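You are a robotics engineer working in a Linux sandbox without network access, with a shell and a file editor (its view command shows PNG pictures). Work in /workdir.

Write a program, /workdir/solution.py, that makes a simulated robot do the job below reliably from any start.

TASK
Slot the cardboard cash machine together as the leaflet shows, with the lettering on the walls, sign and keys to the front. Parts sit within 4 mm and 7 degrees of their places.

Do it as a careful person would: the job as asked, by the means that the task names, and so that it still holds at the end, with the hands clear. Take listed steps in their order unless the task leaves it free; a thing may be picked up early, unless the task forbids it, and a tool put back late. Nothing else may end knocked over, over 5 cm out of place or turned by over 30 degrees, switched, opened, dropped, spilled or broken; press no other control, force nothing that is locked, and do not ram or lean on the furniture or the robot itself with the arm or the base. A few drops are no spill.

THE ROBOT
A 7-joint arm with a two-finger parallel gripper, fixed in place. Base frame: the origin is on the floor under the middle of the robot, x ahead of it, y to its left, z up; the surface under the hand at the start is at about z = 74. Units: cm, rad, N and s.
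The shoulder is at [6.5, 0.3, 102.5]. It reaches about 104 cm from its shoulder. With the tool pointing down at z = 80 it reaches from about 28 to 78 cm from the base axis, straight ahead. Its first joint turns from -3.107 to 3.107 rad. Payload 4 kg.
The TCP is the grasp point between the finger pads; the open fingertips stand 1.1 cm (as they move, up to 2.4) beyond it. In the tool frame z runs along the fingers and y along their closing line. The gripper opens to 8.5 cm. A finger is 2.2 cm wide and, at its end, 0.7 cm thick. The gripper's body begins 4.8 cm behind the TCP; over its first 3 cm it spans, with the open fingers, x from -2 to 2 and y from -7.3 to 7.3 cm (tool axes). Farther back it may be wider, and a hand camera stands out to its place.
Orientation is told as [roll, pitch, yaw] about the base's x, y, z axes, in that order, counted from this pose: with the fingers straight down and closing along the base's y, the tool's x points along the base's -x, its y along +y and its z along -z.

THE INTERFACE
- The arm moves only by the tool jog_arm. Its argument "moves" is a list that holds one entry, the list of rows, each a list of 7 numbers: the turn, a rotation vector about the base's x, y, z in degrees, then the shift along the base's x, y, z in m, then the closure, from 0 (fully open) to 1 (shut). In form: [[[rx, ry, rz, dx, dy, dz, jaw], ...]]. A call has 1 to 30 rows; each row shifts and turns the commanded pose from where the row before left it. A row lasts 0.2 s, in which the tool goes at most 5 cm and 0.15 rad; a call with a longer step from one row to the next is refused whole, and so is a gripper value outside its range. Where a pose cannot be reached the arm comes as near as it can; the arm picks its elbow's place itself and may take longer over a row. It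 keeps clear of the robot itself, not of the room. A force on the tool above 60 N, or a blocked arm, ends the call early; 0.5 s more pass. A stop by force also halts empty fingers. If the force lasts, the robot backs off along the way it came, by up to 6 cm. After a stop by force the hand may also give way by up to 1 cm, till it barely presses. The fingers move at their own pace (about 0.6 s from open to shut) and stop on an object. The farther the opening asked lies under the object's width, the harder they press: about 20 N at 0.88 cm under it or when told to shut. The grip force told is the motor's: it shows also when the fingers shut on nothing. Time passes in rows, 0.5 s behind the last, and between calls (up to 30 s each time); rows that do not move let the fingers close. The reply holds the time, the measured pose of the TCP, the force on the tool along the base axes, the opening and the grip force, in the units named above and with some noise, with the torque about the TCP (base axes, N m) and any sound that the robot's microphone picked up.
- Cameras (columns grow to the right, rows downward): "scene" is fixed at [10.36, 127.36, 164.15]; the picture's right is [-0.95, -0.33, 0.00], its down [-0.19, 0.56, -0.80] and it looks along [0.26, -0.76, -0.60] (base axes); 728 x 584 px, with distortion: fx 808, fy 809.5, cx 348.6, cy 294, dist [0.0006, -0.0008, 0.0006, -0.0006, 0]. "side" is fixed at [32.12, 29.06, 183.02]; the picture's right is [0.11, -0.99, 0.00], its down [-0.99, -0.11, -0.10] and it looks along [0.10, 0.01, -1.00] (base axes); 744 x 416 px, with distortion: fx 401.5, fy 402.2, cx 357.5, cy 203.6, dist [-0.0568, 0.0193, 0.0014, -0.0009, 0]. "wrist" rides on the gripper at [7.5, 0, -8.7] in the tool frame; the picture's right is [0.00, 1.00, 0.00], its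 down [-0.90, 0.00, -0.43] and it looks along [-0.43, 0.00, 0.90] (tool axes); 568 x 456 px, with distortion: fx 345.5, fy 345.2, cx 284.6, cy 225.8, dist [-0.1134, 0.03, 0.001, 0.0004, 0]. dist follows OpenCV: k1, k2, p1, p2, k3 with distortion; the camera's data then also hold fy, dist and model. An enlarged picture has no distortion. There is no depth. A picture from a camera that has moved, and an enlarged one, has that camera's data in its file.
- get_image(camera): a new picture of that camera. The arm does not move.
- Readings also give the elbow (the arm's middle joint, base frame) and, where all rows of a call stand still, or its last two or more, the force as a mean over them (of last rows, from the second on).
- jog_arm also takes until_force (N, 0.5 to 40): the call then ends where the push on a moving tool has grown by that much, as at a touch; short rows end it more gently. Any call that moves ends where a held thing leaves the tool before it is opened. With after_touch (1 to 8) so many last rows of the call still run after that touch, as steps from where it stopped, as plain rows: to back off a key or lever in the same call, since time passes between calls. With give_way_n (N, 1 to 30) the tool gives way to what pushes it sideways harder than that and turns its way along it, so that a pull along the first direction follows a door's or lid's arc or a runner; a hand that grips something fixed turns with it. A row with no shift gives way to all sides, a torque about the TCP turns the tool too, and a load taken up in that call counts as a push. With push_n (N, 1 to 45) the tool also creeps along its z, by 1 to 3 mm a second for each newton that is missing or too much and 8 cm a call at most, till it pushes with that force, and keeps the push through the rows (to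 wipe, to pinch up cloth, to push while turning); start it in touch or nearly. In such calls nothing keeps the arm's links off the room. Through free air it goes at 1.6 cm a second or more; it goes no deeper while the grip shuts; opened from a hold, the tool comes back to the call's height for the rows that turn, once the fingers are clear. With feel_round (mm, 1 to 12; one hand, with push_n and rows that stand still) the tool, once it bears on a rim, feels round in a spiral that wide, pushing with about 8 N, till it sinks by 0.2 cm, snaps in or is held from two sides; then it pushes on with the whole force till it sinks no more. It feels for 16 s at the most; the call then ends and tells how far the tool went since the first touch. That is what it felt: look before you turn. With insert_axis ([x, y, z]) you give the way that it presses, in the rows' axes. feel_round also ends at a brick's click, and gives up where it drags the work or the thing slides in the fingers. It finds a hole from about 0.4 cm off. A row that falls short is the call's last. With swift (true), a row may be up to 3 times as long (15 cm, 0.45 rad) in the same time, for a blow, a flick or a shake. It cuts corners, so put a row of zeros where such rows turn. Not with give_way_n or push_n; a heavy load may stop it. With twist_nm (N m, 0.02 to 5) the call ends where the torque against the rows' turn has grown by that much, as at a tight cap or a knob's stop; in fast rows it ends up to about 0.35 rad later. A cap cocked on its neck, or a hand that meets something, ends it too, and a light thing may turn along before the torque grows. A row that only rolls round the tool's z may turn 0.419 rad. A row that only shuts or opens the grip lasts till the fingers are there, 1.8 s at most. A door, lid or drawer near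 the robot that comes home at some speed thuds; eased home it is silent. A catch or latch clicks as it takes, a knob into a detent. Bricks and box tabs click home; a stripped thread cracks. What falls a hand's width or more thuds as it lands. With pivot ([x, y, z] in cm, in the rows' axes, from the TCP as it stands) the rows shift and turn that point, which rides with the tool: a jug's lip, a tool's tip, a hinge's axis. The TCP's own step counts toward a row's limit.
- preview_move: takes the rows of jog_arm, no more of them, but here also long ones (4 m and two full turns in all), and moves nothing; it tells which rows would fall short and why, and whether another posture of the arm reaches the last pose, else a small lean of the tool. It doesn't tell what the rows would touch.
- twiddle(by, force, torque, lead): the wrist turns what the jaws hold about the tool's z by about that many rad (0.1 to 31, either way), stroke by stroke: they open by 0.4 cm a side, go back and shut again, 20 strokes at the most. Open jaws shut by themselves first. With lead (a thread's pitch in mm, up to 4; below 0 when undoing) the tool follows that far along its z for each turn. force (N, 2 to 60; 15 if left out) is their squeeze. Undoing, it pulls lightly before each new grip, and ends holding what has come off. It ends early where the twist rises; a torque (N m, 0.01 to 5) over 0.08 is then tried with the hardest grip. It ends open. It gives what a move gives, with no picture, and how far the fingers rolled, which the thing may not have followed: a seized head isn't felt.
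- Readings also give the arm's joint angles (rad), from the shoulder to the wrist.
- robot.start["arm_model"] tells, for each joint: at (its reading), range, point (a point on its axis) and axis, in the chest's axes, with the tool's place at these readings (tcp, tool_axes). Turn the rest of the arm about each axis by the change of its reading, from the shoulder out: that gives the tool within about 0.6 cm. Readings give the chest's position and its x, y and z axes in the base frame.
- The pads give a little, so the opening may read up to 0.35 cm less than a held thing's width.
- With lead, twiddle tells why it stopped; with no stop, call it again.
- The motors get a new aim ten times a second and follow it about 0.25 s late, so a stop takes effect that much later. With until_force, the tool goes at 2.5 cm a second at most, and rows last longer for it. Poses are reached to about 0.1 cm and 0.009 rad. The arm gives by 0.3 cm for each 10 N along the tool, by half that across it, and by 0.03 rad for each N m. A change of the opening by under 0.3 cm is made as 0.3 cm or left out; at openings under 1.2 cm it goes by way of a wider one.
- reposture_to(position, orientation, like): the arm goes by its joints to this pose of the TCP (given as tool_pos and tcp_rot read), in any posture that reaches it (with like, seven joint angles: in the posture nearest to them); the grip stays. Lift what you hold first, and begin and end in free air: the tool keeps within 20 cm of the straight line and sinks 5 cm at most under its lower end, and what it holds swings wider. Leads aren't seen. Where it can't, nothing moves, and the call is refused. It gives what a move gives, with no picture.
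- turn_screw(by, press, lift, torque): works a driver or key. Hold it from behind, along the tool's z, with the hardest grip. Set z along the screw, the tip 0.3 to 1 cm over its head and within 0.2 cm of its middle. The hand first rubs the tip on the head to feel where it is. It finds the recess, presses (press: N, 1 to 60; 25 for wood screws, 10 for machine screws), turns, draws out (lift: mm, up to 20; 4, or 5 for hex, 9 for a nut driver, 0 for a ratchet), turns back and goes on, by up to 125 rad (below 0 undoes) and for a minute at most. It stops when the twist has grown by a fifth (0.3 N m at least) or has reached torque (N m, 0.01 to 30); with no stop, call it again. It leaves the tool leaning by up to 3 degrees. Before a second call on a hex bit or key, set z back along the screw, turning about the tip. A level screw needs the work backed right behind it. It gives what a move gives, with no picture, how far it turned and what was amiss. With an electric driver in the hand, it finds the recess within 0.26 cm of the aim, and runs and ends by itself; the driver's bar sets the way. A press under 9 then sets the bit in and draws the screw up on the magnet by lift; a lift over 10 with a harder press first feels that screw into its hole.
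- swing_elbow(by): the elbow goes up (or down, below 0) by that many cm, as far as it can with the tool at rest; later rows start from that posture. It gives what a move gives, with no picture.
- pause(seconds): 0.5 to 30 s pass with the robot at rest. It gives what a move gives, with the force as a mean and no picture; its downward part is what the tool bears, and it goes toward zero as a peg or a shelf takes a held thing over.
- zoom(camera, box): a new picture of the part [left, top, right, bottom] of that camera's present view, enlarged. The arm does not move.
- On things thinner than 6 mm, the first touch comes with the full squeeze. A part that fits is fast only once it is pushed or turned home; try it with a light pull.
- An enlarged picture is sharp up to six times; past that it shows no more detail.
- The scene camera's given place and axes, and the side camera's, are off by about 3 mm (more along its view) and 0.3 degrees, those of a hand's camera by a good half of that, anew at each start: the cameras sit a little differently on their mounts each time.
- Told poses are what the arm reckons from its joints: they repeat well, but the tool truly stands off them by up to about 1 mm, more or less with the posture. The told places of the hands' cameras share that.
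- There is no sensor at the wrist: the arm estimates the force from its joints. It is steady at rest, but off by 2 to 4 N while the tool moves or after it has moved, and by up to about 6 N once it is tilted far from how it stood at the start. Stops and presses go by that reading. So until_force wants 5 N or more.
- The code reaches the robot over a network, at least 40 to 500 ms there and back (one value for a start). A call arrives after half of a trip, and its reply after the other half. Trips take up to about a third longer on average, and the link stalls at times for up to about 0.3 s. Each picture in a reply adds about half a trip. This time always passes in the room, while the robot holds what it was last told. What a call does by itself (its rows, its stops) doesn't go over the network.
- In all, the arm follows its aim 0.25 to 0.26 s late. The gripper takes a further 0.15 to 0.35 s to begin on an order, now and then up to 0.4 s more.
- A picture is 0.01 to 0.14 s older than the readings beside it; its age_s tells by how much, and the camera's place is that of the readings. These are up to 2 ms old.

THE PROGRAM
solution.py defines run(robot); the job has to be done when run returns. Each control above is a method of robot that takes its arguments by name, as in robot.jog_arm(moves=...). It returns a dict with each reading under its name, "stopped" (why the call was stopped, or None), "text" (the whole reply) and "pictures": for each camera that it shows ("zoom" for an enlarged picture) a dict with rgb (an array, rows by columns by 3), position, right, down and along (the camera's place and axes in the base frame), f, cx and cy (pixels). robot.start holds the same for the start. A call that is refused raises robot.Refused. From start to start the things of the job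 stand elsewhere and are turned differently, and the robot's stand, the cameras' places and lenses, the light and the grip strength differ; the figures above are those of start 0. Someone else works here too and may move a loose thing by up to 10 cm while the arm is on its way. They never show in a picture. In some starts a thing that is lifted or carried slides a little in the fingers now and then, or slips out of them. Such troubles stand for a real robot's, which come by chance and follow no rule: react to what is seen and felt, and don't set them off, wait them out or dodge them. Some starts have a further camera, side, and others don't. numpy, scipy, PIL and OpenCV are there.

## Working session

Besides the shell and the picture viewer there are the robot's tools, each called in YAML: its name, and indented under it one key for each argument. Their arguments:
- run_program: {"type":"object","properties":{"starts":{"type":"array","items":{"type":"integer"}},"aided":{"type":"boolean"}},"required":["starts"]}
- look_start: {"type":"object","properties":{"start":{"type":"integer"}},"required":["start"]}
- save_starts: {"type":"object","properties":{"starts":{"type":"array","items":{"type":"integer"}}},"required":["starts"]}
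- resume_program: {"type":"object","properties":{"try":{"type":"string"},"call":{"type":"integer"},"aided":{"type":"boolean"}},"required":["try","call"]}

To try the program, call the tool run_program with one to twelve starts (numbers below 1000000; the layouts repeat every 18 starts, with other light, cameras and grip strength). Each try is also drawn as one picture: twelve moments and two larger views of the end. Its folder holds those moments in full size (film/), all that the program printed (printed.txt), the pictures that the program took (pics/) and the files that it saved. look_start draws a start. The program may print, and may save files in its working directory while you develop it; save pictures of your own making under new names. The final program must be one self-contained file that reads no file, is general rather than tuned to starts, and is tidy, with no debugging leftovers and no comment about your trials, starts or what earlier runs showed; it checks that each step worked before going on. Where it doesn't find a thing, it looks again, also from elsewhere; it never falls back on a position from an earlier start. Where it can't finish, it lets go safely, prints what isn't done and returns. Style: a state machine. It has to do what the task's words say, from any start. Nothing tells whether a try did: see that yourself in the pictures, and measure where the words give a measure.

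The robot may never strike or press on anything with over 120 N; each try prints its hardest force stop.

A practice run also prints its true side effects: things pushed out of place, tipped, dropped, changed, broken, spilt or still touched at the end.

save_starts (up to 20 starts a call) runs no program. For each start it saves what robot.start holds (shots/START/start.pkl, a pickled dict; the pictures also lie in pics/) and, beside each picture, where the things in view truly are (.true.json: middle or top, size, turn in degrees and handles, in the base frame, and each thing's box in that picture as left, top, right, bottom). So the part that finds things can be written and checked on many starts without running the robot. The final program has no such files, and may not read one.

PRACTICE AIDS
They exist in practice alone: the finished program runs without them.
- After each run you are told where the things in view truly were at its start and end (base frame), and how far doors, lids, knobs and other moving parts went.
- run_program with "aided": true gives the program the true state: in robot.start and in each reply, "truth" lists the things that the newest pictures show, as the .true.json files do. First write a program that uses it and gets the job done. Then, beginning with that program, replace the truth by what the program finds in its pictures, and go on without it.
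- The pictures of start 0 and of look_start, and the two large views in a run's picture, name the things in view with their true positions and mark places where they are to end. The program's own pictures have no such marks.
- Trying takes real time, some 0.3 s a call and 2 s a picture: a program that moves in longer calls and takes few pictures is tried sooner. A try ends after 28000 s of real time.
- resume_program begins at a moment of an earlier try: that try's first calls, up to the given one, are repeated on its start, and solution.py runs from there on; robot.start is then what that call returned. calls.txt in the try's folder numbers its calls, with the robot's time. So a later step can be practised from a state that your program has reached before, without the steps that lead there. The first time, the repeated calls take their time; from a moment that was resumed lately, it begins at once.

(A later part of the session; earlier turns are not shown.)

```bash
cd /workdir && cat seg.sh; cat t12.py; cat replay.py; for s in 136 137 138 139 142 143 144 145 147; do echo "== $s"; cut -c1-160 runs/035_start$s/printed.txt | head -24; done
```

```text
#!/bin/bash
# seg.sh RUN 'from regex' 'to regex' [maxlines]
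sed -n "/== $2/,/== $3/p" runs/$1/dev.txt | grep -v -e 'like' -e 'fit KEYS \[[0-9]*\] .* 120 sd' | sed 's/stopped in row.*/STOP/; s/ sd \[.*//; s/ q \[.*//; s/ real [0-9]*//; s/  */ /g' | cut -c1-140 | head -${4:-60}
from dev import *
import sys
def fits(run,calls,out,cols=3,size=(640,512),raw=False):
    L,V=runviews(run); ims=[]
    for c in calls:
        v=next(v for v in V if v.call==c)
        im=np.ascontiguousarray(cv2.imread(v.file))
        if not raw:
            last={}
            for f in L['fits']:
                for cc,px,w in f['matches']:
                    if cc==c: last[f['name']]=(px,w)
            for px,w in last.values():
                for q,ww in zip(px,w): cv2.circle(im,tuple(np.rint(q*16).astype(int)),14,(0,255,0) if ww>.15 else (0,0,255),-1,cv2.LINE_AA,4)
        cv2.putText(im,f'{c} {v.label}',(5,18),0,0.6,(255,255,0),2)
        ims.append(im)
    montage(ims,cols,out,size)
if __name__=='__main__':
    a=[x for x in sys.argv[2:] if x!='raw']
    fits('runs/'+sys.argv[1],[int(x) for x in a],'v/o.png',cols=2 if len(a) in(2,4) else min(3,len(a)),raw='raw' in sys.argv)
from dev import *
import io,zlib,sys
def restore(data):
    class U(pickle.Unpickler):
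        def persistent_load(self,i): return {'part':lambda:PART[i[1]],'robot':lambda:None,'none':lambda:None,'rack':lambda:PART[i[1]].rack,'class':lambda:globals()[i[1]]}[i[0]]()
    j=U(io.BytesIO(zlib.decompress(data))).load(); b=j.bench
    if not hasattr(b,'leads'):
        b.fitted=set(b.fitted); b.leads=defaultdict(list,{p:v[::-1] if isinstance(v,list) else [v] for p,v in b.lost.items()}); b.doubted=defaultdict(list)
        j.shunned=defaultdict(list); j.setbacks=Counter(); j.inspected=True; j.__dict__.pop('staging')
        if j.grasp: j.grasp.gates=None; j.way=j.grasp.way
    return j
def moments(run,state,parts=None,first=False):
    """job at the beginning of each such state, with eyes that give the recorded views"""
    d='runs/'+run; L=pickle.load(open(d+'/log.pkl','rb'))
    files=sorted(f for f in glob.glob(d+'/pics/*.png') if not os.path.basename(f).startswith('000')); files.sort(key=lambda f:int(os.path.basename(f).split('_')[0]))
    S=L['states']; done=set()
    for k,(call,label,data) in enumerate(S):
        name,st=label.split(':')
        if st!=state or (parts and not any(p in name if p!='card' else p==name for p in parts)) or (first and label in done): continue
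        done.add(label)
        end=S[k+1][0] if k+1<len(S) else 1e9
        ms=[(f,m) for f,m in zip(files,L['views']) if call<m['call']<=end]
        if not ms: continue
        j=restore(data); j.views=[]; j.call=call; j.run_name=run
        for f,m in ms:
            v=View(picture(f)); v.T=m['T'].copy(); v.name=m['name']; v.call=m['call']; v.file=f
            v.hand=[(hand(round(m['width'],1),m['name']!='wrist'),m['tool'])]+(j.arm.chain.limbs(m['joints']) if m['name']!='wrist' else [])
            j.views.append(v)
        m=ms[0][1]; j.arm.tool,j.arm.width,j.arm.joints=m['tool'],m['width'],m['joints']
        j.eyes.look=lambda name,points=None,j=j: next(v for v in j.views if v.name==name)
        j.old=[f for f in L['fits'] if f['calls'] and call<f['calls'][0]<=end]
        yield j
def fmt(a): return '['+' '.join(f'{x:5.2f}' for x in a)+']'
== 136
scenario ['key block', 'sign', 'right bearer', 'roof', 'card sleeve'] drag ['card sleeve']
card sleeve: it has slipped out of the fingers
card sleeve: it has slid too far in the fingers
card sleeve: the card sleeve is not where it was
card sleeve: it has been shifted
card sleeve: it has slid too far in the fingers
card sleeve: the card sleeve is not where it was
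== 137
scenario ['back roller', 'left bearer', 'front wall', 'roof', 'front roller'] drag ['left bearer']
left bearer: it has slipped out of the fingers
back roller: it has slipped out of the fingers
front roller: it has slipped out of the fingers
front wall: it has slipped out of the fingers
front wall: a side wall leans
right side wall: it does not sit in its place
right side wall: it does not sit in its place
right side wall: it does not sit in its place
front wall: it has slid too far in the fingers
front wall: a side wall leans
right side wall: it does not sit in its place
right side wall: it does not sit in its place
right side wall: it does not sit in its place
front wall: a side wall leans
right side wall: it does not sit in its place
right side wall: it does not sit in its place
GIVEN UP right side wall
GIVEN UP front wall
GIVEN UP back wall
GIVEN UP screen
GIVEN UP deck
GIVEN UP card
GIVEN UP key block
== 138
scenario ['left side wall', 'roof', 'money', 'left bearer', 'card sleeve'] drag ['roof']
card sleeve: it has slipped out of the fingers
card sleeve: it has been shifted
left bearer: it has slipped out of the fingers
== 139
scenario ['roof', 'card', 'right bearer', 'money', 'key block'] drag []
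receipt roll: it has slipped out of the fingers
right bearer: it has slipped out of the fingers
money: it has slipped out of the fingers
screen: it does not sit in its place
screen: it does not sit in its place
card: it has slipped out of the fingers
card: the hand met something on its way in
card: it has slipped out of the fingers
key block: it has slipped out of the fingers
roof: it has slipped out of the fingers
roof: the arm was stopped on its way
roof: it does not go in
right side wall: it is no longer in its place
right side wall: the roof is not where it was
deck: it is no longer in its place
key block: it is no longer in its place
right side wall: the fingers did not close on it as they should
deck: it has been shifted
fitted 15 sim 1830.8 real 4502
== 142
scenario ['right side wall', 'motor', 'card', 'left side wall', 'money'] drag ['left side wall']
motor: it has slipped out of the fingers
receipt roll: the receipt roll is not where it was
money: it has slipped out of the fingers
right side wall: it has slipped out of the fingers
left side wall: it has been shifted
left side wall: it has slipped out of the fingers
deck: it does not go in
deck: the deck is not where it was
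deck: it does not go in
deck: the deck is not where it was
money: it is no longer in its place
money: the money is not where it was
money: the money is not where it was
fitted 13 sim 1867.2 real 4645
== 143
scenario ['card', 'deck', 'motor', 'receipt roll', 'front wall'] drag ['card', 'deck']
motor: it has slipped out of the fingers
receipt roll: it has slipped out of the fingers
receipt roll: the receipt roll is not where it was
front wall: it has slipped out of the fingers
front wall: the fingers did not close on it as they should
GIVEN UP front wall
deck: it has slipped out of the fingers
card: it has slipped out of the fingers
card: the card is not where it was
roof: the roof is not where it was
roof: the roof is not where it was
roof: the roof is not where it was
fitted 16 sim 2015.6 real 4524
== 144
scenario ['key block', 'deck', 'back roller', 'battery', 'roof'] drag ['key block']
battery: it has slipped out of the fingers
back roller: it has slipped out of the fingers
deck: it has slipped out of the fingers
GIVEN UP deck
GIVEN UP card
GIVEN UP key block
roof: it has slipped out of the fingers
sign: the sign is not where it was
sign: it is nowhere to be seen
sign: it is nowhere to be seen
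sign: it is nowhere to be seen
fitted 15 sim 2043.1 real 4522
== 145
scenario ['money', 'deck', 'back roller', 'right bearer', 'key block'] drag ['right bearer']
battery: the battery is not where it was
right bearer: the rows must be a list of 1 to 30 entries
back roller: it has slipped out of the fingers
money: it has slipped out of the fingers
GIVEN UP money
front wall: a side wall leans
front wall: it does not sit in its place
fitted 10 sim 1902.4 real 4676
== 147
scenario ['roof', 'battery', 'right side wall', 'card', 'card sleeve'] drag []
battery: it has slipped out of the fingers
battery: it has been shifted
card sleeve: it has slipped out of the fingers
card sleeve: the card sleeve is not where it was
back roller: it does not sit in its place
right side wall: it has slipped out of the fingers
card: it has been shifted
card: it has slipped out of the fingers
card: it is nowhere to be seen
card: it has been shifted
card: the fingers did not close on it as they should
card: it has been shifted
GIVEN UP card
roof: it has slipped out of the fingers
fitted 16 sim 1798.0 real 4501
```

```bash
cd /workdir && grep -n -B8 -A14 'REFUSED' runs/035_start145/dev.txt | cut -c1-170 | head -50; grep -n "def thinned" -A6 src/a_geom.py; grep -l REFUSED runs/03[345]*/dev.txt
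```

```text
295-== right bearer:grip call 172 real 868
296-   173 jog 1 t 377.7 [39.97, 54.29, 83.73] F [0.0, 0.7, 1.2] w 1.6 0.0 2s 
297-   174 jog 8 un=7 t 380.3 [40.0, 54.3, 80.51] F [-0.6, 0.9, 1.3] w 1.6 0.1 3s 
298-   175 jog 2 un=7 t 381.7 [39.99, 54.32, 80.05] F [0.1, 0.0, 1.5] w 1.6 0.1 2s 
299-   176 jog 1 t 383.5 [39.97, 54.28, 80.03] F [-0.2, 0.7, 0.0] w 0.6 23.4 5s 
300-   177 jog 3 t 385.1 off [-12.61  25.77   1.23] rot [ 0.31 -0.21  0.03] F [-0.1, 0.4, -0.5] w 0.6 23.2 5s 
301-== right bearer:carry call 177 real 884
302-   DROP at 0.9
303:   REFUSED jog_arm the rows must be a list of 1 to 30 entries
304-ution.py", line 2170, in carry
305-    self.fly(high, then=[hover, *(shifted(tool, d) for d in self.way)])
306-    ~~~~~~~~^^^^^^^^^^^^^^^^^^^^^^^^^^^^^^^^^^^^^^^^^^^^^^^^^^^^^^^^^^^
307-  File "solution.py", line 1927, in fly
308-    arrived = self.pilot.fly(goal, Obstacles(self.bench.bodies()), movers, sag, then)
309-  File "solution.py", line 1059, in fly
310-    return self.arm.move(*way)
311-           ~~~~~~~~~~~~~^^^^^^
312-  File "solution.py", line 2549, in move
313-    if len(rows)>30: self.robot.jog_arm(moves=[rows[:-10]]); rows=rows[-10:]
314-                     ~~~~~~~~~~~~~~~~~~^^^^^^^^^^^^^^^^^^^^
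315-  File "solution.py", line 2395, in g
316-    try: r=f(**k)
317-           ~^^^^^
38:def thinned(rows, most):
39-    return rows[np.linspace(0, len(rows) - 1, most).astype(int)] if len(rows) > most else rows
40-
41-
42-def pose(p=(0, 0, 0), R=None):
43-    T = np.eye(4)
44-    T[:3, 3] = p
runs/035_start145/dev.txt
```

```bash
cd /workdir && grep -n '^== \|^!!\|find ' runs/035_start139/dev.txt | sed -n '/roof:plan/,$p' | cut -c1-200 | head -70
```

```text
1079:== roof:plan call 697 real 3170
1081:== roof:approach call 697 real 3173
1085:== roof:grip call 701 real 3187
1091:== roof:carry call 706 real 3198
1095:!! roof: it has slipped out of the fingers
1096:== roof:recover call 709 real 3206
1098:== roof:choose call 710 real 3209 mem 430
1099:== roof:scan call 710 real 3209
1104:     find roof 5 [ -2.52 -19.53   0.30   0.00   0.00  -4.00] [(1.17, -2.5, -19.5, 0.0), (1.17, -2.5, -19.5, 0.0), (1.17, -2.5, -19.5, 0.0)] 53s
1105:== roof:plan call 722 real 3279
1106:== roof:inspect call 722 real 3279
1128:== roof:choose call 732 real 3332 mem 430
1129:== roof:plan call 732 real 3332
1131:== roof:approach call 732 real 3332
1134:== roof:grip call 735 real 3347
1140:== roof:carry call 740 real 3359
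1141:!! roof: the arm was stopped on its way
1142:== roof:recover call 740 real 3365
1143:== roof:put_back call 740 real 3365
1144:== roof:carry call 740 real 3365
1148:== roof:align call 744 real 3401
1155:== roof:align call 747 real 3417
1162:== roof:align call 750 real 3439
1169:== roof:align call 753 real 3466
1176:== roof:align call 756 real 3489
1183:== roof:align call 759 real 3505
1189:== roof:insert call 761 real 3513
1196:== roof:align call 767 real 3574
1202:== roof:insert call 769 real 3577
1209:== roof:align call 775 real 3622
1210:!! roof: it does not go in
1211:== roof:recover call 775 real 3622
1212:== roof:set_down call 775 real 3622
1214:== roof:release call 776 real 3629
1217:== roof:choose call 778 real 3645 mem 430
1218:== roof:plan call 778 real 3645
1219:== roof:inspect call 778 real 3645
1243:!! right side wall: it is no longer in its place
1244:== roof:choose call 789 real 3684 mem 430
1245:== right side wall:plan call 789 real 3684
1247:== right side wall:approach call 789 real 3686
1253:!! right side wall: the roof is not where it was
1254:== right side wall:recover call 793 real 3704
1256:== right side wall:choose call 794 real 3706 mem 430
1257:== right side wall:scan call 794 real 3706
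1261:     find roof 5 [ -2.30 -19.14   0.10   2.60   0.41  -3.55] [(1.1, -2.3, -19.1, 0.1), (1.1, -2.3, -19.1, 0.1), (1.1, -2.3, -19.1, 0.1)] 38s
1262:== right side wall:plan call 805 real 3757
1263:== right side wall:inspect call 805 real 3757
1285:!! deck: it is no longer in its place
1286:!! key block: it is no longer in its place
1287:== right side wall:choose call 815 real 3812 mem 433
1288:== right side wall:plan call 815 real 3812
1290:== right side wall:approach call 815 real 3816
1295:== right side wall:grip call 819 real 3833
1303:!! right side wall: the fingers did not close on it as they should
1304:== right side wall:recover call 826 real 3842
1306:== right side wall:choose call 827 real 3845 mem 433
1307:== right side wall:scan call 827 real 3845
1311:     find right side wall 5 None [(0.85, -0.0, -8.1, 7.6), (0.68, 4.5, -3.1, 8.0), (0.67, 4.6, -4.7, 7.0)] 53s
1317:     find right side wall 12 None [(0.84, -0.0, -8.1, 7.6), (0.68, 4.5, -3.1, 8.0), (0.61, 5.2, -8.1, 4.6)] 46s
1324:     find right side wall 20 None [(0.86, -0.0, -8.2, 7.6), (0.57, 1.9, -18.6, 7.9), (0.57, 1.2, -22.4, 3.6)] 57s
1331:     find right side wall 28 [-0.04 -8.15  7.60 -2.81 -0.07  0.41] [(0.86, -0.0, -8.2, 7.6), (0.57, 1.9, -18.6, 7.9), (0.57, 1.2, -22.4, 3.6)] 74s
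1332:== right side wall:plan call 895 real 4228
1333:== right side wall:inspect call 895 real 4228
1351:== right side wall:choose call 905 real 4275 mem 870
1352:== right side wall:plan call 905 real 4275
1354:== right side wall:approach call 905 real 4278
1359:== right side wall:grip call 909 real 4292
1365:== right side wall:carry call 914 real 4305
1368:== right side wall:align call 917 real 4328
```

```bash
cd /workdir && sed -n '1129,1216p' runs/035_start139/dev.txt | grep -v like | sed 's/stopped in row.*/STOP/; s/ sd \[.*//; s/ q \[.*//; s/  */ /g' | cut -c1-170; python t12.py 035_start139 734 745 raw
```

```text
== roof:plan call 732 real 3332
 choose_grasp c3.11 w5.8 o8.0 r6.9 tcp[ 0.00 -0.14 0.75] z[ 0.00 0.13 -0.99] cam[ 0.00 -0.99 -0.13] 0s
== roof:approach call 732 real 3332
 734 jog 21 t 1388.5 [62.3, 3.86, 81.73] F [0.5, 0.1, 0.3] w 8.04 0.0
 fit ROOF [735] [ 0.02 -0.14 0.02 0.52 0.02 0.26] 0.93/0.68 211
== roof:grip call 735 real 3347
 736 jog 1 t 1389.8 [62.31, 3.67, 81.37] F [0.4, 1.1, 1.4] w 8.04 0.0 1s 
 737 jog 8 un=7 t 1392.1 [62.41, 4.23, 78.04] F [0.6, -0.1, 2.2] w 8.04 0.1 2s 
 738 jog 2 un=7 t 1393.2 [62.43, 4.15, 77.53] F [0.8, 0.8, 2.3] w 8.04 0.0 2s 
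 739 jog 1 t 1394.6 [62.68, 4.13, 77.87] F [2.8, 0.1, 4.0] w 5.8 19.4 4s 
 740 jog 2 t 1395.7 off [ -7.26 -19.64 -12.52] rot [ 0.52 0.15 -3.89] F [0.9, -0.8, -1.0] w 5.8 19.0 3s 
== roof:carry call 740 real 3359
!! roof: the arm was stopped on its way
== roof:recover call 740 real 3365
== roof:put_back call 740 real 3365
== roof:carry call 740 real 3365
 742 jog 12 t 1402.9 off [-0.08 -0.05 4.48] rot [-0.12 -0.02 0.22] F [0.6, 0.9, 0.7] w 5.8 14.9
 743 jog 5 un=8 t 1404.6 off [0.07 0.00 3.06] rot [-0.00 -0.02 0.11] F [0.3, 1.0, 2.4] w 5.8 15.1 12s STOP
 744 jog 1 t 1405.5 off [0.02 0.02 3.87] rot [ 0.11 -0.14 0.09] F [0.5, 0.3, -1.7] w 5.8 15.6 4s 
== roof:align call 744 real 3401
 fit group [745] [ 0.16 -0.07 0.11 -0.02 -0.02 -0.12] 0.83/0.57 175
 fit group [746] [-0.14 0.08 -0.07 -0.03 -0.03 -0.02] 0.95/0.61 500
 fit ROOF [745, 746] [ 0.02 0.02 0.01 -1.31 0.15 0.51] 0.46/0.24 285
 fit ROOF [745, 746] [ 0.03 0.02 0.01 20.61 0.25 -0.05] 0.98/0.75 245
 fit ROOF [745, 746] [ 0.00 -0.00 -0.00 0.01 -0.02 -0.01] 0.98/0.75 245
 747 jog 3 t 1408.4 off [-0.05 0.23 3.89] rot [ 0.19 -0.11 0.05] F [1.2, 0.6, 0.3] w 5.8 15.9 11s 
== roof:align call 747 real 3417
 fit group [748] [ 0.05 -0.13 0.23 -0.02 -0.04 -0.02] 0.97/0.72 226
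 fit group [749] [-0.05 0.03 -0.06 -0.03 0.09 -0.10] 0.89/0.57 500
 fit ROOF [748, 749] [-0.02 -0.11 -0.11 -0.24 -0.11 0.33] 0.60/0.31 246
 fit ROOF [748, 749] [-0.01 -0.05 0.20 14.06 0.46 0.20] 0.98/0.69 364
 fit ROOF [748, 749] [-0.00 0.00 0.00 0.00 0.00 0.00] 0.98/0.69 364
 750 jog 2 t 1411.3 off [0.03 0.26 3.92] rot [-0.25 0.17 -0.15] F [0.5, 0.3, 0.2] w 5.8 15.9 17s 
== roof:align call 750 real 3439
 fit group [751] [ 0.06 0.33 0.24 -0.05 0.03 -0.02] 0.96/0.73 369
 fit group [752] [-0.05 0.04 -0.11 -0.08 -0.06 -0.16] 0.94/0.59 500
 fit ROOF [751, 752] [-0.00 0.05 -0.02 0.55 -0.33 0.50] 0.61/0.32 230
 fit ROOF [751, 752] [ 0.01 0.02 0.21 13.42 0.34 0.14] 0.97/0.71 294
 fit ROOF [751, 752] [-0.00 -0.00 0.00 0.01 -0.03 0.00] 0.97/0.70 292
 753 jog 2 t 1414.5 off [ 0.04 -0.17 4.15] rot [ 0.02 0.12 -0.29] F [-0.4, 0.1, -1.5] w 5.8 15.8 19s 
== roof:align call 753 real 3466
 fit group [754] [ 0.08 0.30 0.23 -0.08 0.00 -0.04] 0.96/0.72 409
 fit group [755] [-0.08 -0.01 -0.09 -0.01 -0.09 -0.15] 0.90/0.55 500
 fit ROOF [754, 755] [-0.00 0.03 -0.01 1.78 0.06 0.72] 0.72/0.39 191
 fit ROOF [754, 755] [-0.00 -0.02 0.23 11.63 0.16 0.32] 0.97/0.70 232
 fit ROOF [754, 755] [ 0.00 -0.00 0.00 0.01 -0.00 -0.01] 0.97/0.70 231
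 756 jog 2 t 1417.4 off [ 0.09 -0.15 4.98] rot [1.41 0.09 0.40] F [-2.0, -2.3, 8.3] w 5.8 15.9 17s 
== roof:align call 756 real 3489
 fit group [757] [ 0.09 0.26 0.20 -0.07 -0.01 0.03] 0.94/0.70 399
 fit group [758] [-0.00 0.02 -0.12 0.06 0.07 -0.26] 0.77/0.52 295
 fit ROOF [757, 758] [ 0.03 -0.14 0.09 3.56 0.44 0.21] 0.89/0.62 195
 fit ROOF [757, 758] [ 0.01 -0.02 0.08 6.23 -0.93 0.21] 0.98/0.73 204
 fit ROOF [757, 758] [ 0.00 0.00 0.00 0.00 -0.01 -0.00] 0.98/0.73 204
 759 jog 1 t 1419.8 off [ 0.14 -0.20 5.84] rot [ 2.75 -1.03 0.79] F [-7.7, -8.9, 24.5] w 5.8 15.5 11s 
== roof:align call 759 real 3505
 fit group [760] [ 0.12 0.20 0.12 -0.04 -0.06 0.06] 0.94/0.70 372
 fit group [761] [-0.01 0.02 -0.16 -0.20 0.19 -0.17] 0.73/0.51 195
 fit ROOF [760, 761] [ 0.03 0.00 -0.03 0.30 0.09 -0.00] 1.00/0.77 184
 fit ROOF [760, 761] [ 0.03 0.13 -0.05 -0.42 0.04 -0.02] 0.97/0.77 182
 fit ROOF [760, 761] [ 0.00 0.00 0.00 -0.00 -0.01 -0.00] 0.98/0.77 182
== roof:insert call 761 real 3513
 762 jog 8 un=8 t 1422.5 off [ 0.23 -0.10 5.92] rot [ 3.21 -1.04 1.02] F [-0.8, -1.3, 2.1] w 5.8 15.8 13s STOP
 763 jog 8 un=8 t 1423.7 off [ 0.27 -0.10 5.87] rot [ 3.62 -1.00 1.27] F [-1.3, 0.3, 1.6] w 5.8 15.3 9s STOP
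 764 jog 8 un=8 t 1424.9 off [ 0.26 -0.08 5.87] rot [ 3.61 -1.07 1.14] F [-1.4, 0.0, 1.3] w 5.8 15.6 10s STOP
 765 jog 20 un=6 t 1426.4 off [ 0.09 -0.11 5.92] rot [ 3.33 -0.93 0.43] F [2.5, 0.8, -0.2] w 5.8 15.5 10s STOP
 766 jog 20 un=8 t 1428.1 off [ 0.02 -0.12 5.92] rot [ 3.35 -0.70 0.50] F [2.0, 1.0, -0.5] w 5.8 16.1 12s STOP
 767 jog 2 t 1429.2 off [ 0.00 -0.03 6.71] rot [ 2.43 -0.72 0.65] F [1.0, 2.0, -3.6] w 5.8 15.5 7s 
== roof:align call 767 real 3574
 fit group [768] [ 0.15 0.15 0.09 -0.04 -0.11 0.04] 0.94/0.69 374
 fit group [769] [-0.05 -0.01 -0.07 -0.07 0.18 -0.36] 0.95/0.64 214
 fit ROOF [768, 769] [ 0.01 0.05 -0.05 -0.07 -0.15 0.02] 1.00/0.75 192
 fit ROOF [768, 769] [ 0.01 0.05 -0.05 -0.09 0.03 0.02] 0.99/0.75 191
 fit ROOF [768, 769] [ 0.00 0.00 -0.00 -0.00 0.01 0.00] 0.99/0.75 191
== roof:insert call 769 real 3577
 770 jog 10 un=8 t 1431.9 off [0.02 0.00 6.17] rot [ 2.21 -0.91 0.65] F [1.5, 1.7, -0.5] w 5.8 15.8 7s STOP
 771 jog 9 un=8 t 1433.2 off [0.02 0.00 6.15] rot [ 2.13 -0.54 0.75] F [-0.1, 0.9, 1.4] w 5.8 16.0 7s STOP
 772 jog 9 un=8 t 1434.3 off [0.04 0.00 6.15] rot [ 2.23 -0.65 0.49] F [0.0, 0.3, 2.9] w 5.8 15.5 7s STOP
 773 jog 20 un=6 t 1435.8 off [ 0.03 -0.01 6.22] rot [ 1.72 -0.64 0.66] F [1.4, 0.6, 3.2] w 5.8 15.6 10s STOP
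 774 jog 20 un=8 t 1437.4 off [ 0.02 -0.03 6.17] rot [ 1.89 -0.59 0.51] F [0.2, 0.1, 1.3] w 5.8 15.5 9s STOP
 775 jog 2 t 1438.5 off [-0.12 0.02 6.97] rot [ 0.92 -0.55 0.10] F [1.0, 1.6, -2.3] w 5.8 15.4 4s 
== roof:align call 775 real 3622
!! roof: it does not go in
== roof:recover call 775 real 3622
== roof:set_down call 775 real 3622
 776 jog 25 un=6 t 1439.9 off [-0.04 -0.05 6.30] rot [ 1.14 -0.67 0.24] F [0.3, 2.0, -1.0] w 5.8 15.0 7s STOP
== roof:release call 776 real 3629
 777 jog 1 t 1441.2 off [-0.06 -0.04 6.31] rot [ 1.15 -0.54 0.16] F [0.2, 1.9, -0.8] w 8.0 0.0 6s 
 778 jog 5 t 1442.9 [63.01, 10.04, 87.44] F [0.8, -11.8, 7.3] w 7.96 0.0 10s Traceback (most recent call last):
  File "/workdir/t12.py", line 20, in <module>
    fits('runs/'+sys.argv[1],[int(x) for x in a],'v/o.png',cols=2 if len(a) in(2,4) else min(3,len(a)),raw='raw' in sys.argv)
    ~~~~^^^^^^^^^^^^^^^^^^^^^^^^^^^^^^^^^^^^^^^^^^^^^^^^^^^^^^^^^^^^^^^^^^^^^^^^^^^^^^^^^^^^^^^^^^^^^^^^^^^^^^^^^^^^^^^^^^^^^
  File "/workdir/t12.py", line 6, in fits
    v=next(v for v in V if v.call==c)
StopIteration
```

View /workdir/runs/035_start139/film.png

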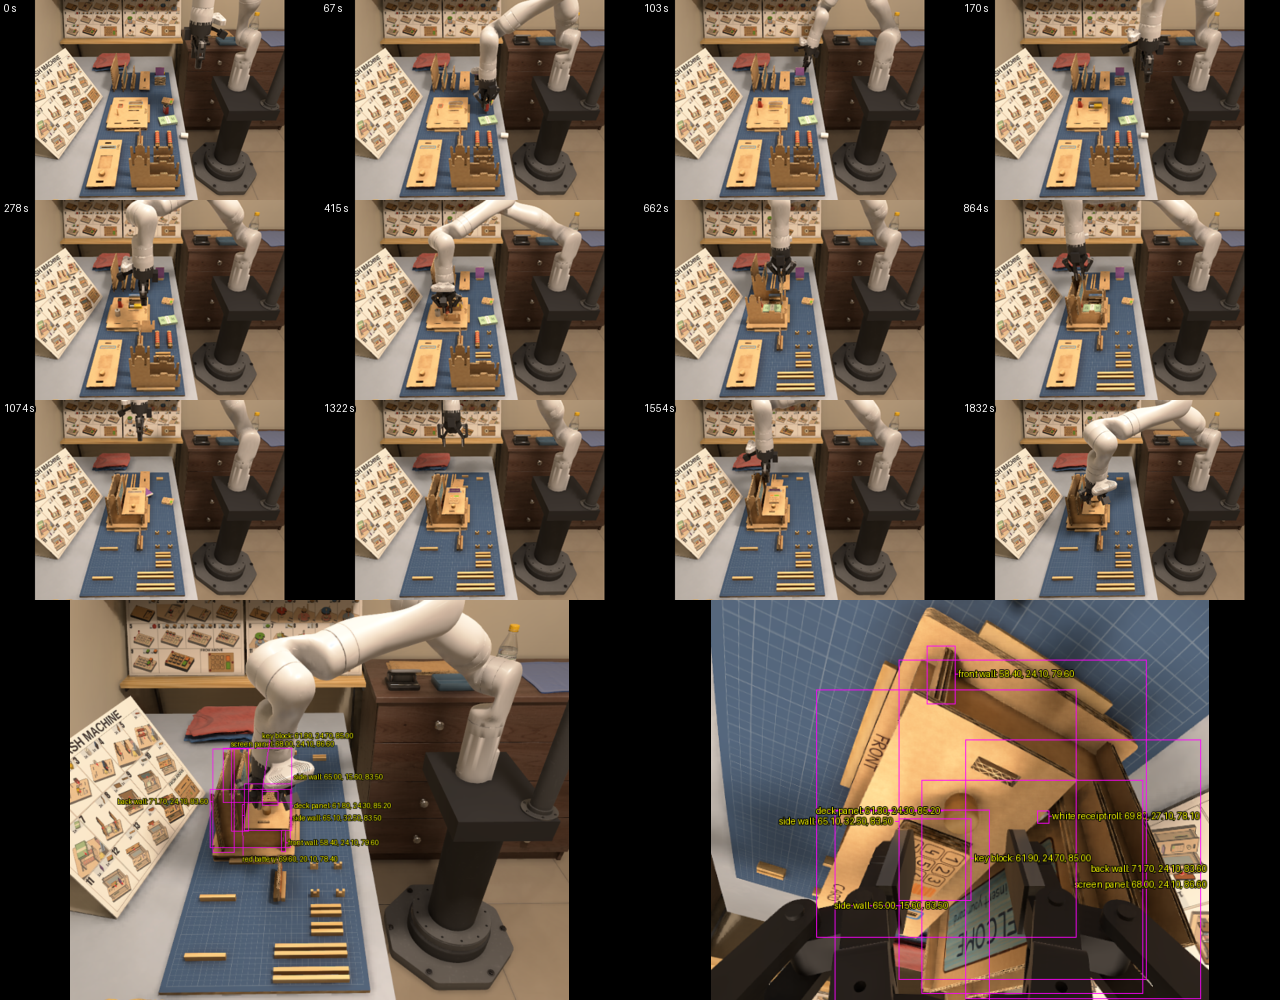

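```bash
cd /workdir && grep -n '^== \|^!!\|find \|choose_grasp c\|DROP' runs/035_start136/dev.txt | sed -n '/sleeve:plan/,$p' | sed 's/ real [0-9]*//; s/  */ /g' | cut -c1-170 | head -90
```

```text
143:== card sleeve:plan call 92
144: choose_grasp c1.06 w1.8 o2.8 r2.9 tcp[-1.96 0.00 2.25] z[ 0.13 0.00 -0.99] cam[-0.99 0.00 -0.13] 3s
145:== card sleeve:approach call 92
153:== card sleeve:grip call 96
161:== card sleeve:carry call 103
162: DROP at 0.76
165:!! card sleeve: it has slipped out of the fingers
166:== card sleeve:recover call 106
168:== card sleeve:choose call 107 mem 334
169:== card sleeve:scan call 107
173: find card sleeve 5 [ -2.65 -5.16 1.65 125.48 0.45 -0.11] [(0.99, -2.6, -5.2, 1.7), (0.99, -2.6, -5.2, 1.7), (0.85, -2.7, -4.7, 2.1)] 35s
174:== card sleeve:plan call 118
175:== card sleeve:inspect call 118
183:== card sleeve:choose call 129 mem 436
184:== card sleeve:plan call 129
186:== card sleeve:approach call 129
194:== card sleeve:drag call 133
198:== card sleeve:choose call 136 mem 436
199:== card sleeve:scan call 136
203: find card sleeve 5 [ -2.65 -5.17 1.65 120.32 0.30 -0.28] [(0.99, -2.7, -5.2, 1.7), (0.79, -2.0, -8.7, 1.7)] 35s
204:== card sleeve:plan call 147
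205: choose_grasp c4.25 w6.2 o6.8 r6.8 tcp[0.00 1.87 2.53] z[ 0.00 -0.87 -0.50] cam[ 0.00 0.50 -0.87] 2s
206:== card sleeve:approach call 147
214:== card sleeve:grip call 151
222:== card sleeve:carry call 158
225:== card sleeve:align call 161
233:!! card sleeve: it has slid too far in the fingers
234:== card sleeve:recover call 164
235:== card sleeve:put_back call 164
237:== card sleeve:carry call 165
240:== card sleeve:align call 168
246:== card sleeve:insert call 170
249:== card sleeve:release call 172
252:== card sleeve:choose call 174 mem 436
253:== card sleeve:plan call 174
254:== card sleeve:inspect call 174
261:== card sleeve:choose call 184 mem 436
262:== card sleeve:plan call 184
264: choose_grasp c0.88 w1.8 o2.8 r2.9 tcp[-0.02 0.00 2.12] z[-0.00 0.00 -1.00] cam[ 1.00 0.00 -0.00] 0s
265: choose_grasp c0.88 w1.8 o2.8 r2.9 tcp[-0.02 0.00 2.12] z[-0.00 0.00 -1.00] cam[ 1.00 0.00 -0.00] 0s
266: choose_grasp c0.88 w1.8 o2.8 r2.9 tcp[-0.02 0.00 2.12] z[-0.00 0.00 -1.00] cam[-1.00 0.00 0.00] 0s
267: choose_grasp c0.88 w1.8 o2.8 r2.9 tcp[-0.02 0.00 2.12] z[-0.00 0.00 -1.00] cam[-1.00 0.00 0.00] 0s
268: choose_grasp c0.88 w1.8 o2.8 r2.9 tcp[-0.02 0.00 2.12] z[-0.00 0.00 -1.00] cam[-1.00 0.00 0.00] 0s
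269: choose_grasp c0.88 w1.8 o2.8 r2.9 tcp[-0.02 0.00 2.12] z[-0.00 0.00 -1.00] cam[-1.00 0.00 0.00] 0s
270: choose_grasp c0.88 w1.8 o2.8 r2.9 tcp[-0.02 0.00 2.12] z[-0.00 0.00 -1.00] cam[ 1.00 0.00 -0.00] 0s
271: choose_grasp c0.88 w1.8 o2.8 r2.9 tcp[-0.02 0.00 2.12] z[-0.00 0.00 -1.00] cam[-1.00 0.00 0.00] 0s
272: choose_grasp c3.10 w6.2 o8.4 r7.3 tcp[0.00 1.22 1.42] z[ 0.00 -0.87 -0.50] cam[ 0.00 0.50 -0.87] 0s
273:== card sleeve:approach call 184
281:== card sleeve:grip call 188
287:== card sleeve:carry call 193
290:== card sleeve:align call 196
296:== card sleeve:insert call 198
300:== card sleeve:release call 201
303:== card sleeve:choose call 203 mem 436
304:== card sleeve:plan call 203
305: choose_grasp c0.88 w1.8 o2.8 r2.9 tcp[-0.02 0.00 2.12] z[-0.00 0.00 -1.00] cam[ 1.00 0.00 -0.00] 0s
306:== card sleeve:approach call 203
314:!! card sleeve: the card sleeve is not where it was
315:== card sleeve:recover call 207
317:== card sleeve:choose call 208 mem 436
318:== card sleeve:scan call 208
322: find card sleeve 5 [-17.79 -10.66 0.48 34.34 -85.39 35.48] [(0.89, -17.8, -10.7, 0.5), (0.83, -17.7, -10.5, 0.8), (0.81, -17.3, -10.2, 1.7)] 63s
323:== card sleeve:plan call 219
324:== card sleeve:inspect call 219
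331:== card sleeve:choose call 229 mem 436
332:== card sleeve:plan call 229
333: choose_grasp c1.56 w1.8 o2.8 r2.9 tcp[2.96 0.00 1.68] z[-0.87 0.00 -0.50] cam[ 0.50 0.00 -0.87] 0s
334:== card sleeve:approach call 229
342:!! card sleeve: it has been shifted
343:== card sleeve:recover call 233
345:== card sleeve:choose call 234 mem 436
346:== card sleeve:plan call 234
347:== card sleeve:inspect call 234
354:== card sleeve:choose call 244 mem 436
355:== card sleeve:plan call 244
356: choose_grasp c2.06 w1.8 o2.8 r2.9 tcp[2.96 0.00 1.68] z[-0.87 0.00 -0.50] cam[ 0.50 0.00 -0.87] 0s
357:== card sleeve:approach call 244
365:== card sleeve:grip call 248
371:== card sleeve:carry call 253
374:== card sleeve:align call 256
389:== card sleeve:align call 260
403:== card sleeve:insert call 262
408:== card sleeve:align call 266
422:== card sleeve:insert call 268
427:== card sleeve:align call 272
441:!! card sleeve: it has slid too far in the fingers
442:== card sleeve:recover call 275
443:== card sleeve:put_back call 275
445:== card sleeve:carry call 276
448:== card sleeve:align call 279
```

```bash
cd /workdir && cat src/b_parts.py
```

```text
# ----------------------------------------------------------------------------
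# The kit. Its frame: origin in the middle of the base's top, x to the back,
# y to the left. Each part has these axes when it sits in its place.
# ----------------------------------------------------------------------------

MAT, TABLE = -1.8, -2.6
BOARD = 0.3


def notch(u, edge, end, width=0.68):
    """A slot with a flared mouth, for an outline that runs along `edge` toward lower u."""
    w, flare = width / 2, edge + 0.5 * np.sign(end - edge)
    return [(u + w + 0.2, edge), (u + w, flare), (u + w, end),
            (u - w, end), (u - w, flare), (u - w - 0.2, edge)]


def tab(u, edge, end, width):
    """A tab with cut corners, for an outline that runs along `edge` toward lower u."""
    w, cut = width / 2, end - 0.4 * np.sign(end - edge)
    return [(u + w, edge), (u + w, cut), (u + w - 0.2, end),
            (u - w + 0.2, end), (u - w, cut), (u - w, edge)]


def cross_wall(height, slots, holes=(), paint=()):
    h = height / 2
    outline = [(10.2, -h), *notch(8.5, -h, slots - h), *notch(-8.5, -h, slots - h),
               (-10.2, -h), (-10.2, h), (10.2, h)]
    return Shape(Prism('x', -BOARD, BOARD, outline, holes), paint=paint)


BASE_SLOTS = [rect(x, y, 3.06, 0.65) for x in (-4.2, 4.2) for y in (-8.5, 8.5)] \
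    + [rect(-2.25, y, 5.06, 0.65) for y in (6.8, -0.45)]
POCKETS = {'red': (4.5, -4.03, 1.82, 2.75), 'yellow': (-2.82, -3.15, 6.3, 2.31),
           'blue': (-2.82, -6.35, 6.3, 1.92)}
PEG = (4.8, 3.0)
BASE = Shape(Prism('z', -0.6, 0, rounded(0, 0, 17.65, 22.43, 0.5),
                   BASE_SLOTS + [rect(*p) for p in POCKETS.values()]),
             Prism('z', 0, 3.6, circle(*PEG, 0.6, 16), rims=(True, False)))
PAINTED_RINGS = [Prism('z', 0, 0.002, rounded(x, y, w + 0.54, h + 0.54, 0.5), rims=(False, True))
                 for x, y, w, h in POCKETS.values()]
BASE.edges = np.vstack([BASE.edges[BASE.edges[:, 0, 2] > -0.01], *(ring.edges(0.3) for ring in PAINTED_RINGS)])

BATTERY = Shape(Prism('z', -2.38, 2.0, rounded(0, 0, 1.7, 2.6, 0.2), colour='red'),
                *(Prism('z', 2.0, 2.4, circle(0, y, 0.7, 12), colour='any', rims=(False, False))
                  for y in (-0.65, 0.65)), spacing=0.15, paint=[box((-1, 1), (-2, 2), (1, 3), 'any')])
MOTOR = Shape(*soft_box((-1.26, 0, 0), (3.63, 2.2, 1.9), 0.2, 'yellow'),
              Prism('x', 0.555, 2.63, circle(0, 0, 1.92), colour='grey'),
              Prism('x', 2.63, 3.08, circle(0, 0, 1.92), colour='grey', rims=(False, True)), spacing=0.15)
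ROLL = Shape(Prism('z', -1.5, 1.5, circle(0, 0, 2.43), [circle(0, 0, 0.8, 16)], 'white'), spacing=0.15)
SLEEVE = Shape(Prism('z', -2.7, 2.7, rect(0, 0, 6.2, 1.8), [rect(0, 0, 5.15, 0.55)]), spacing=0.2,
               paint=[box((-4, 4), (-1, 1), (2.65, 3), 'blue')])
MONEY = Shape(box((-4, 4), (-2.6, 2.6), (-0.6, 0.6), 'mint'), spacing=0.2,
              paint=[box((-0.8, 0.8), (-3, 3), (-1, 1), 'any')])
KEYS = Shape(Prism('z', -0.3, 0.6, rounded(0, 0, 4.4, 5.6, 0.3)),
             Prism('z', -0.6, -0.28, rounded(0, 0, 4.2, 5.4, 0.3), rims=(True, False)),
             *(Prism('z', 0.6, 0.602, rounded(x, y, 1.25, 1.15, 0.3), rims=(False, True))
               for x in (-1.35, 0, 1.35) for y in (-0.5, 0.75, 2)),
             spacing=0.2, paint=[box((-1.9, 0.3), (-2.5, -1.5), (0.55, 1), 'green')])
BEARER = Shape(Prism('y', -BOARD, BOARD, [
    (3.6, 2.6), *notch(2.2, 2.6, 0.65, 0.66), *notch(-2.2, 2.6, 0.65, 0.66), (-3.6, 2.6),
    (-3.6, -1.4), *tab(0, -1.4, -2.55, 5.0)[::-1], (3.6, -1.4)]), spacing=0.15)
ROLLER = Shape(Prism('y', -4.4, 4.4, circle(0, 0, 0.6, 16)), Prism('y', -3.15, 3.15, circle(0, 0, 1.66)),
               *(Prism('y', y - 0.42, y + 0.42, circle(0, 0, 1.8), colour='red')
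                 for y in 1.22 * np.arange(-2, 3)), spacing=0.2)
SIDE = Shape(Prism('y', -BOARD, BOARD, np.add((0, -6.92), [
    (7.8, 14), *notch(6.6, 14, 11), *tab(4.8, 14, 15, 1.6), *notch(3, 14, 11), (1.8, 14), (1.8, 6),
    *tab(-2.5, 6, 7, 2.4), *notch(-6.6, 6, 3), (-7.8, 6), (-7.8, 0),
    *tab(-4.2, 0, -1.15, 3)[::-1], *tab(4.2, 0, -1.15, 3)[::-1], (7.8, 0)])), spacing=0.2)
FRONT = cross_wall(6, 3, [rect(3.2, 0.48, 5.8, 0.75)])
BACK = cross_wall(14, 11)
SCREEN = cross_wall(8, 5, paint=[box((-1, -0.2), (-6.6, 6.6), (-2.3, 3.1), 'teal')])
KNOB = (0.2, 5.8)
DECK_HOLES = [rect(0.65, y, 2.52, 0.74) for y in (-8.5, 8.5)] + [rect(0.35, -6.35, 5.2, 0.5)]
DECK = Shape(Prism('z', -0.3, 0.3, rect(0, 0, 9.3, 20.4), DECK_HOLES + [rect(0.15, 0.5, 4.52, 5.72)]),
             Prism('z', -0.28, 0, rect(0.15, 0.5, 4.7, 5.9), rims=(False, False)),
             Prism('z', 0.3, 1.8, circle(*KNOB, 1.8), rims=(True, False)))
CARD = Shape(Prism('y', -0.15, 0.15, [(-2.5, 4.1), (2.5, 4.1), *tab(0, 0, -4.1, 5)[1:-1]], colour='purple'),
             spacing=0.15, paint=[box((-3, 3), (-1, -0.1), (-5, -2.85), 'grey')])
ROOF = Shape(Prism('z', -0.3, 0.3, rect(0, 0, 5.8, 20.4),
                   [rect(0, y, 1.72, 0.74) for y in (-8.5, 8.5)] + [rect(0, 0, 0.65, 4.05)]))
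SIGN = Shape(Prism('x', -BOARD, BOARD, [(4.5, -1.12), *tab(0, -1.12, -2.27, 4), (-4.5, -1.12),
                                        (-4.5, 2.28), (4.5, 2.28)]),
             spacing=0.2, paint=[box((-1, -0.2), (-5, 5), (-1.1, 3), 'orange')])
PANELS = (BEARER, SIDE, FRONT, BACK, SCREEN, CARD, SIGN)
SPINDLES = {ROLL: 2, ROLLER: 1}


def rails(x, y, axis, length, gap=0.36):
    """The two low rails between which a panel stands."""
    spans = [((-length / 2, length / 2), s * np.array([gap, gap + 0.8])) for s in (-1, 1)]
    return [box(x + np.array(u), y + np.array(v), (MAT, MAT + 0.9))
            for u, v in (s if axis == 'x' else s[::-1] for s in spans)]


FIXTURES = Shape(
    box((-8.8, 8.8), (-11.2, 11.2), (MAT, -0.6)),
    *(box((s * 8.85, s * 9.7), (-6.6, 6.6), (MAT, -0.9)) for s in (-1, 1)),
    *(box((-5.2, 5.2), (s * 11.25, s * 12.1), (MAT, -0.9)) for s in (-1, 1)),
    *(r for x in (0, 5, 10) for r in rails(x, -29, 'y', 16.4)),
    *(r for y in (25.3, 29.5) for r in rails(-15, y, 'x', 5.8)),
    *(r for y in (34, 38.5) for r in rails(-12, y, 'x', 12.5)),
    *rails(-6.1, 19, 'y', 7.2), *rails(-15.4, -32.4, 'x', 4, 0.2),
    *(box((x - 0.85, x + 0.85), (y - 0.3, y + 0.3), (MAT, 0)) for x in (-18, -13) for y in (13.7, 21.3)),
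    spacing=0.6)
CUTTING_MAT = Shape(box((-21.3, 12.1), (-40.9, 40.7), (TABLE, MAT)), spacing=0.6)
TABLE_TOP = box((-40, 60), (-90, 90), (TABLE - 5, TABLE))
LEAFLET = Prism('y', -22, 24, [(17, TABLE), (30, 30), (45, TABLE)])
WALL = box((-70, 60), (-75, -63), (TABLE, 70))
CLOTHS = [box((5, 25), (45, 62), (TABLE, 6.5)), box((5, 30), (-62, -42), (TABLE, 0.5))]
ROOM = Shape(TABLE_TOP, LEAFLET, WALL, *CLOTHS, spacing=3)


def faces(axes, size, middle=(0, 0, 0)):
    """Pinches across a block. A pinch is the prism between the pads, with its pose on the part."""
    return [(Prism('xyz'[k], -size[k] / 2, size[k] / 2, rect(0, 0, *np.delete(size, k) - 0.2)), pose(middle))
            for k in map('xyz'.index, axes)]


def diameters(diameter, height, middle=(0, 0, 0)):
    """Pinches across an upright cylinder."""
    prism = Prism('y', -diameter / 2, diameter / 2, rect(0, 0, 0.3, height - 0.2))
    return [(prism, pose(middle, turn(Z, a))) for a in range(0, 180, 20)]


class Part:
    """A part of the kit.

    place: where its middle belongs. gates: the heights above that at which it has to find an
    opening, each with how far it may then be off along x and y. hosts: the parts that take it.
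    rack: where the kit has it standing, if it has a rack. pinches: how it can be held, besides
    by its faces if it is a panel. twins: turns that leave it the same. entry: the height from
    which it goes straight down, by default its first gate. shy: how far to the front of its
    place it comes down, to pass a wall. detour: a way in that spares the arm's reach.
    """

    def __init__(self, name, shape, place, gates, hosts=(), rack=None, pinches=(),
                 twins=(np.eye(3),), entry=None, shy=0.0, detour=None):
        self.name, self.shape, self.place, self.gates, self.hosts = name, shape, pose(place), gates, hosts
        self.rack = None if rack is None else pose(rack)
        self.pinches = [(shape.prisms[0], np.eye(4))] * (shape in PANELS) + list(pinches)
        self.twins, self.shy = [pose(R=R) for R in twins], shy
        self.ways = [np.array([*way, (0, 0, 0)], float) for way in ([(0, 0, entry or max(gates))], detour) if way]


HALF_TURNS = [turn(Z, 0), turn(Z, 180)]
ALL_TURNS = [turn(Z, a) @ turn(X, b) for a in range(0, 360, 60) for b in (0, 180)]
# Turns that cannot be told by looking. Such a part is taken to have turned as little as may be.
LOOK_ALIKES = {BEARER: HALF_TURNS, BACK: HALF_TURNS, ROOF: [H @ turn(X, a) for H in HALF_TURNS for a in (0, 180)]}
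FREE = 9.0
BEARERS, SIDES = ('right bearer', 'left bearer'), ('right side wall', 'left side wall')

# In the order of the leaflet.
PARTS = [
    Part('battery', BATTERY, (*POCKETS['red'][:2], 1.8), {0.6: (0.08, 0.08)},
         pinches=faces('xy', (1.7, 2.6, 4.4), (0, 0, -0.2)), twins=HALF_TURNS),
    Part('motor', MOTOR, (*POCKETS['yellow'][:2], 0.35), {0.6: (0.08, 0.08)},
         pinches=faces('yz', (3.5, 2.2, 1.9), (-1.25, 0, 0))),
    Part('receipt roll', ROLL, (*PEG, 1.5), {3.6: (0.2, 0.2)}, pinches=diameters(2.4, 3), twins=ALL_TURNS, entry=4),
    Part('card sleeve', SLEEVE, (*POCKETS['blue'][:2], 2.1), {0.6: (0.08, 0.08)},
         pinches=faces('xy', (6.2, 1.8, 5.4)), twins=HALF_TURNS),
    *(Part(name, BEARER, (-2.25, y, 1.4), {1.15: (0.2, 0.13)}, (), (-15, rack, MAT + 2.55),
           faces('x', (7.2, 0.72, 4), (0, 0, 0.6)) + faces('z', (3.2, 0.72, 5.15)))
      for name, y, rack in zip(BEARERS, (-0.45, 6.8), (25.3, 29.5))),
    *(Part(f'{name} roller', ROLLER, (x, 3.175, 2.35), {1.95: (0.15, 0.12)}, BEARERS, (rack, 17.5, -0.3),
           faces('x', (1.8, 5.8, 0.5))) for name, x, rack in (('back', -0.05, -18), ('front', -4.45, -13))),
    Part('money', MONEY, (-2.1, 3.175, 3.85), {0.75: (0.15, 0.15)}, pinches=faces('xy', (8, 5.2, 1.2)),
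         twins=HALF_TURNS),
    *(Part(name, SIDE, (0, y, 6.92), {1.15: (0.2, 0.13)}, (), (-12, rack, MAT + 8.07),
           faces('x', (6, 0.72, 8), (4.8, 0, 3.08)) + faces('z', (2.8, 0.72, 6), (0.3, 0, -3.92)))
      for name, y, rack in zip(SIDES, (-8.5, 8.5), (34, 38.5))),
    Part('front wall', FRONT, (-6.6, 0, 3), {3: (0.15, 0.15)}, SIDES, (0, -29, MAT + 3),
         faces('z', (0.72, 14, 6)), entry=6),
    Part('back wall', BACK, (6.6, 0, 7), {11: (FREE, 0.15), 3: (0.15, FREE)}, SIDES, (10, -29, MAT + 7),
         entry=14, detour=[(-2.4, 0, 15), (-2.4, 0, 12), (0, 0, 5.5)]),
    Part('screen', SCREEN, (3, 0, 10), {5: (FREE, 0.15), 3: (0.15, FREE)}, SIDES, (5, -29, MAT + 4),
         faces('z', (0.72, 14, 8)), entry=8),
    Part('deck', DECK, (-3.15, 0, 6.3), {1.0: (0.18, 0.14)}, SIDES, (5.8, 28.5, -0.3),
         diameters(1.8, 1.4, (*KNOB, 1)), shy=1.0),
    Part('card', CARD, (-2.82, -6.35, 4.5), {6.2: (0.22, 0.12), 4.4: (FREE, 0.12)}, ('deck',),
         (-15.4, -32.4, MAT + 4.1), faces('x', (5, 0.42, 7.4))),
    Part('key block', KEYS, (-3, 0.5, 6.9), {0.3: (0.08, 0.08)}, ('deck',), pinches=faces('xy', (4.4, 5.6, 1.2))),
    Part('roof', ROOF, (4.8, 0, 14.3), {1.0: (0.2, 0.14)}, SIDES, (-6.7, -29, -0.3),
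         faces('x', (5.8, 20.4, 0.6))),
    Part('sign', SIGN, (4.8, 0, 15.72), {1.15: (0.13, 0.2)}, ('roof',), (-6.1, 19, MAT + 2.27),
         faces('z', (0.72, 3.6, 4.55))),
]


# ----------------------------------------------------------------------------
# The hand, in the tool's frame
# ----------------------------------------------------------------------------

OPEN = 8.5


def tip(width):
    """How far the fingertips stand beyond the TCP at this opening."""
    return np.sqrt(5.75 ** 2 - (3.7 - (OPEN - width) / 2) ** 2) - 3.3


def pad_prisms(width):
    t = tip(width)
    outline = [(-1.1, t - 3.75), (1.1, t - 3.75), *rounded(0, t - 1, 2.2, 2, 0.37)[8:]]
    return [Prism('y', *sorted((s * width / 2, s * (width / 2 + 0.64))), outline) for s in (-1, 1)]


def finger_prisms(width):
    h, t = width / 2, tip(width)
    link = np.array([(h + 0.1, t - 3.8), (h + 1.4, t - 3.8), (h + 1.4, t - 4.7), (2, -8), (0.6, -8),
                     (h + 0.1, t - 4.8)])
    outer = np.array([(h + 0.7, t - 3.7), (h + 2.9, t - 4.3), (h + 3.2, t - 4.9), (6.8, t - 9),
                      (6.5, t - 10.3), (3, -9), (h + 0.7, t - 5.2)])
    rib = np.array(rect(h + 1.0, t - 2.4, 0.8, 3.6))
    return pad_prisms(width) + [Prism('x', -x, x, outline * (s, 1)) for s in (-1, 1)
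                                for x, outline in ((0.8, rib), (1.7, link), (1.2, outer))]


PALM = [Prism('x', -2, 2, [(-2.2, -4.8), (2.2, -4.8), (4.2, -8), (4.2, -10.2), (-4.2, -10.2), (-4.2, -8)]),
        Prism('z', -33, -10.1, circle(0, 0, 8, 12)), box((-5.4, -3), (-1.7, 1.7), (-12, -8.2)),
        box((3, 7.7), (-4.6, 4.6), (-16.5, -14))]
EYE = (7.5, 0, -8.7)
LENS = box((3.5, 9.8), (-1.7, 1.7), (-12.2, -8.2))


@lru_cache(None)
def hand(width, lens=True):
    return Shape(*finger_prisms(width), *PALM, *[LENS] * lens)


PADS = Shape(*pad_prisms(OPEN), spacing=0.15)
```

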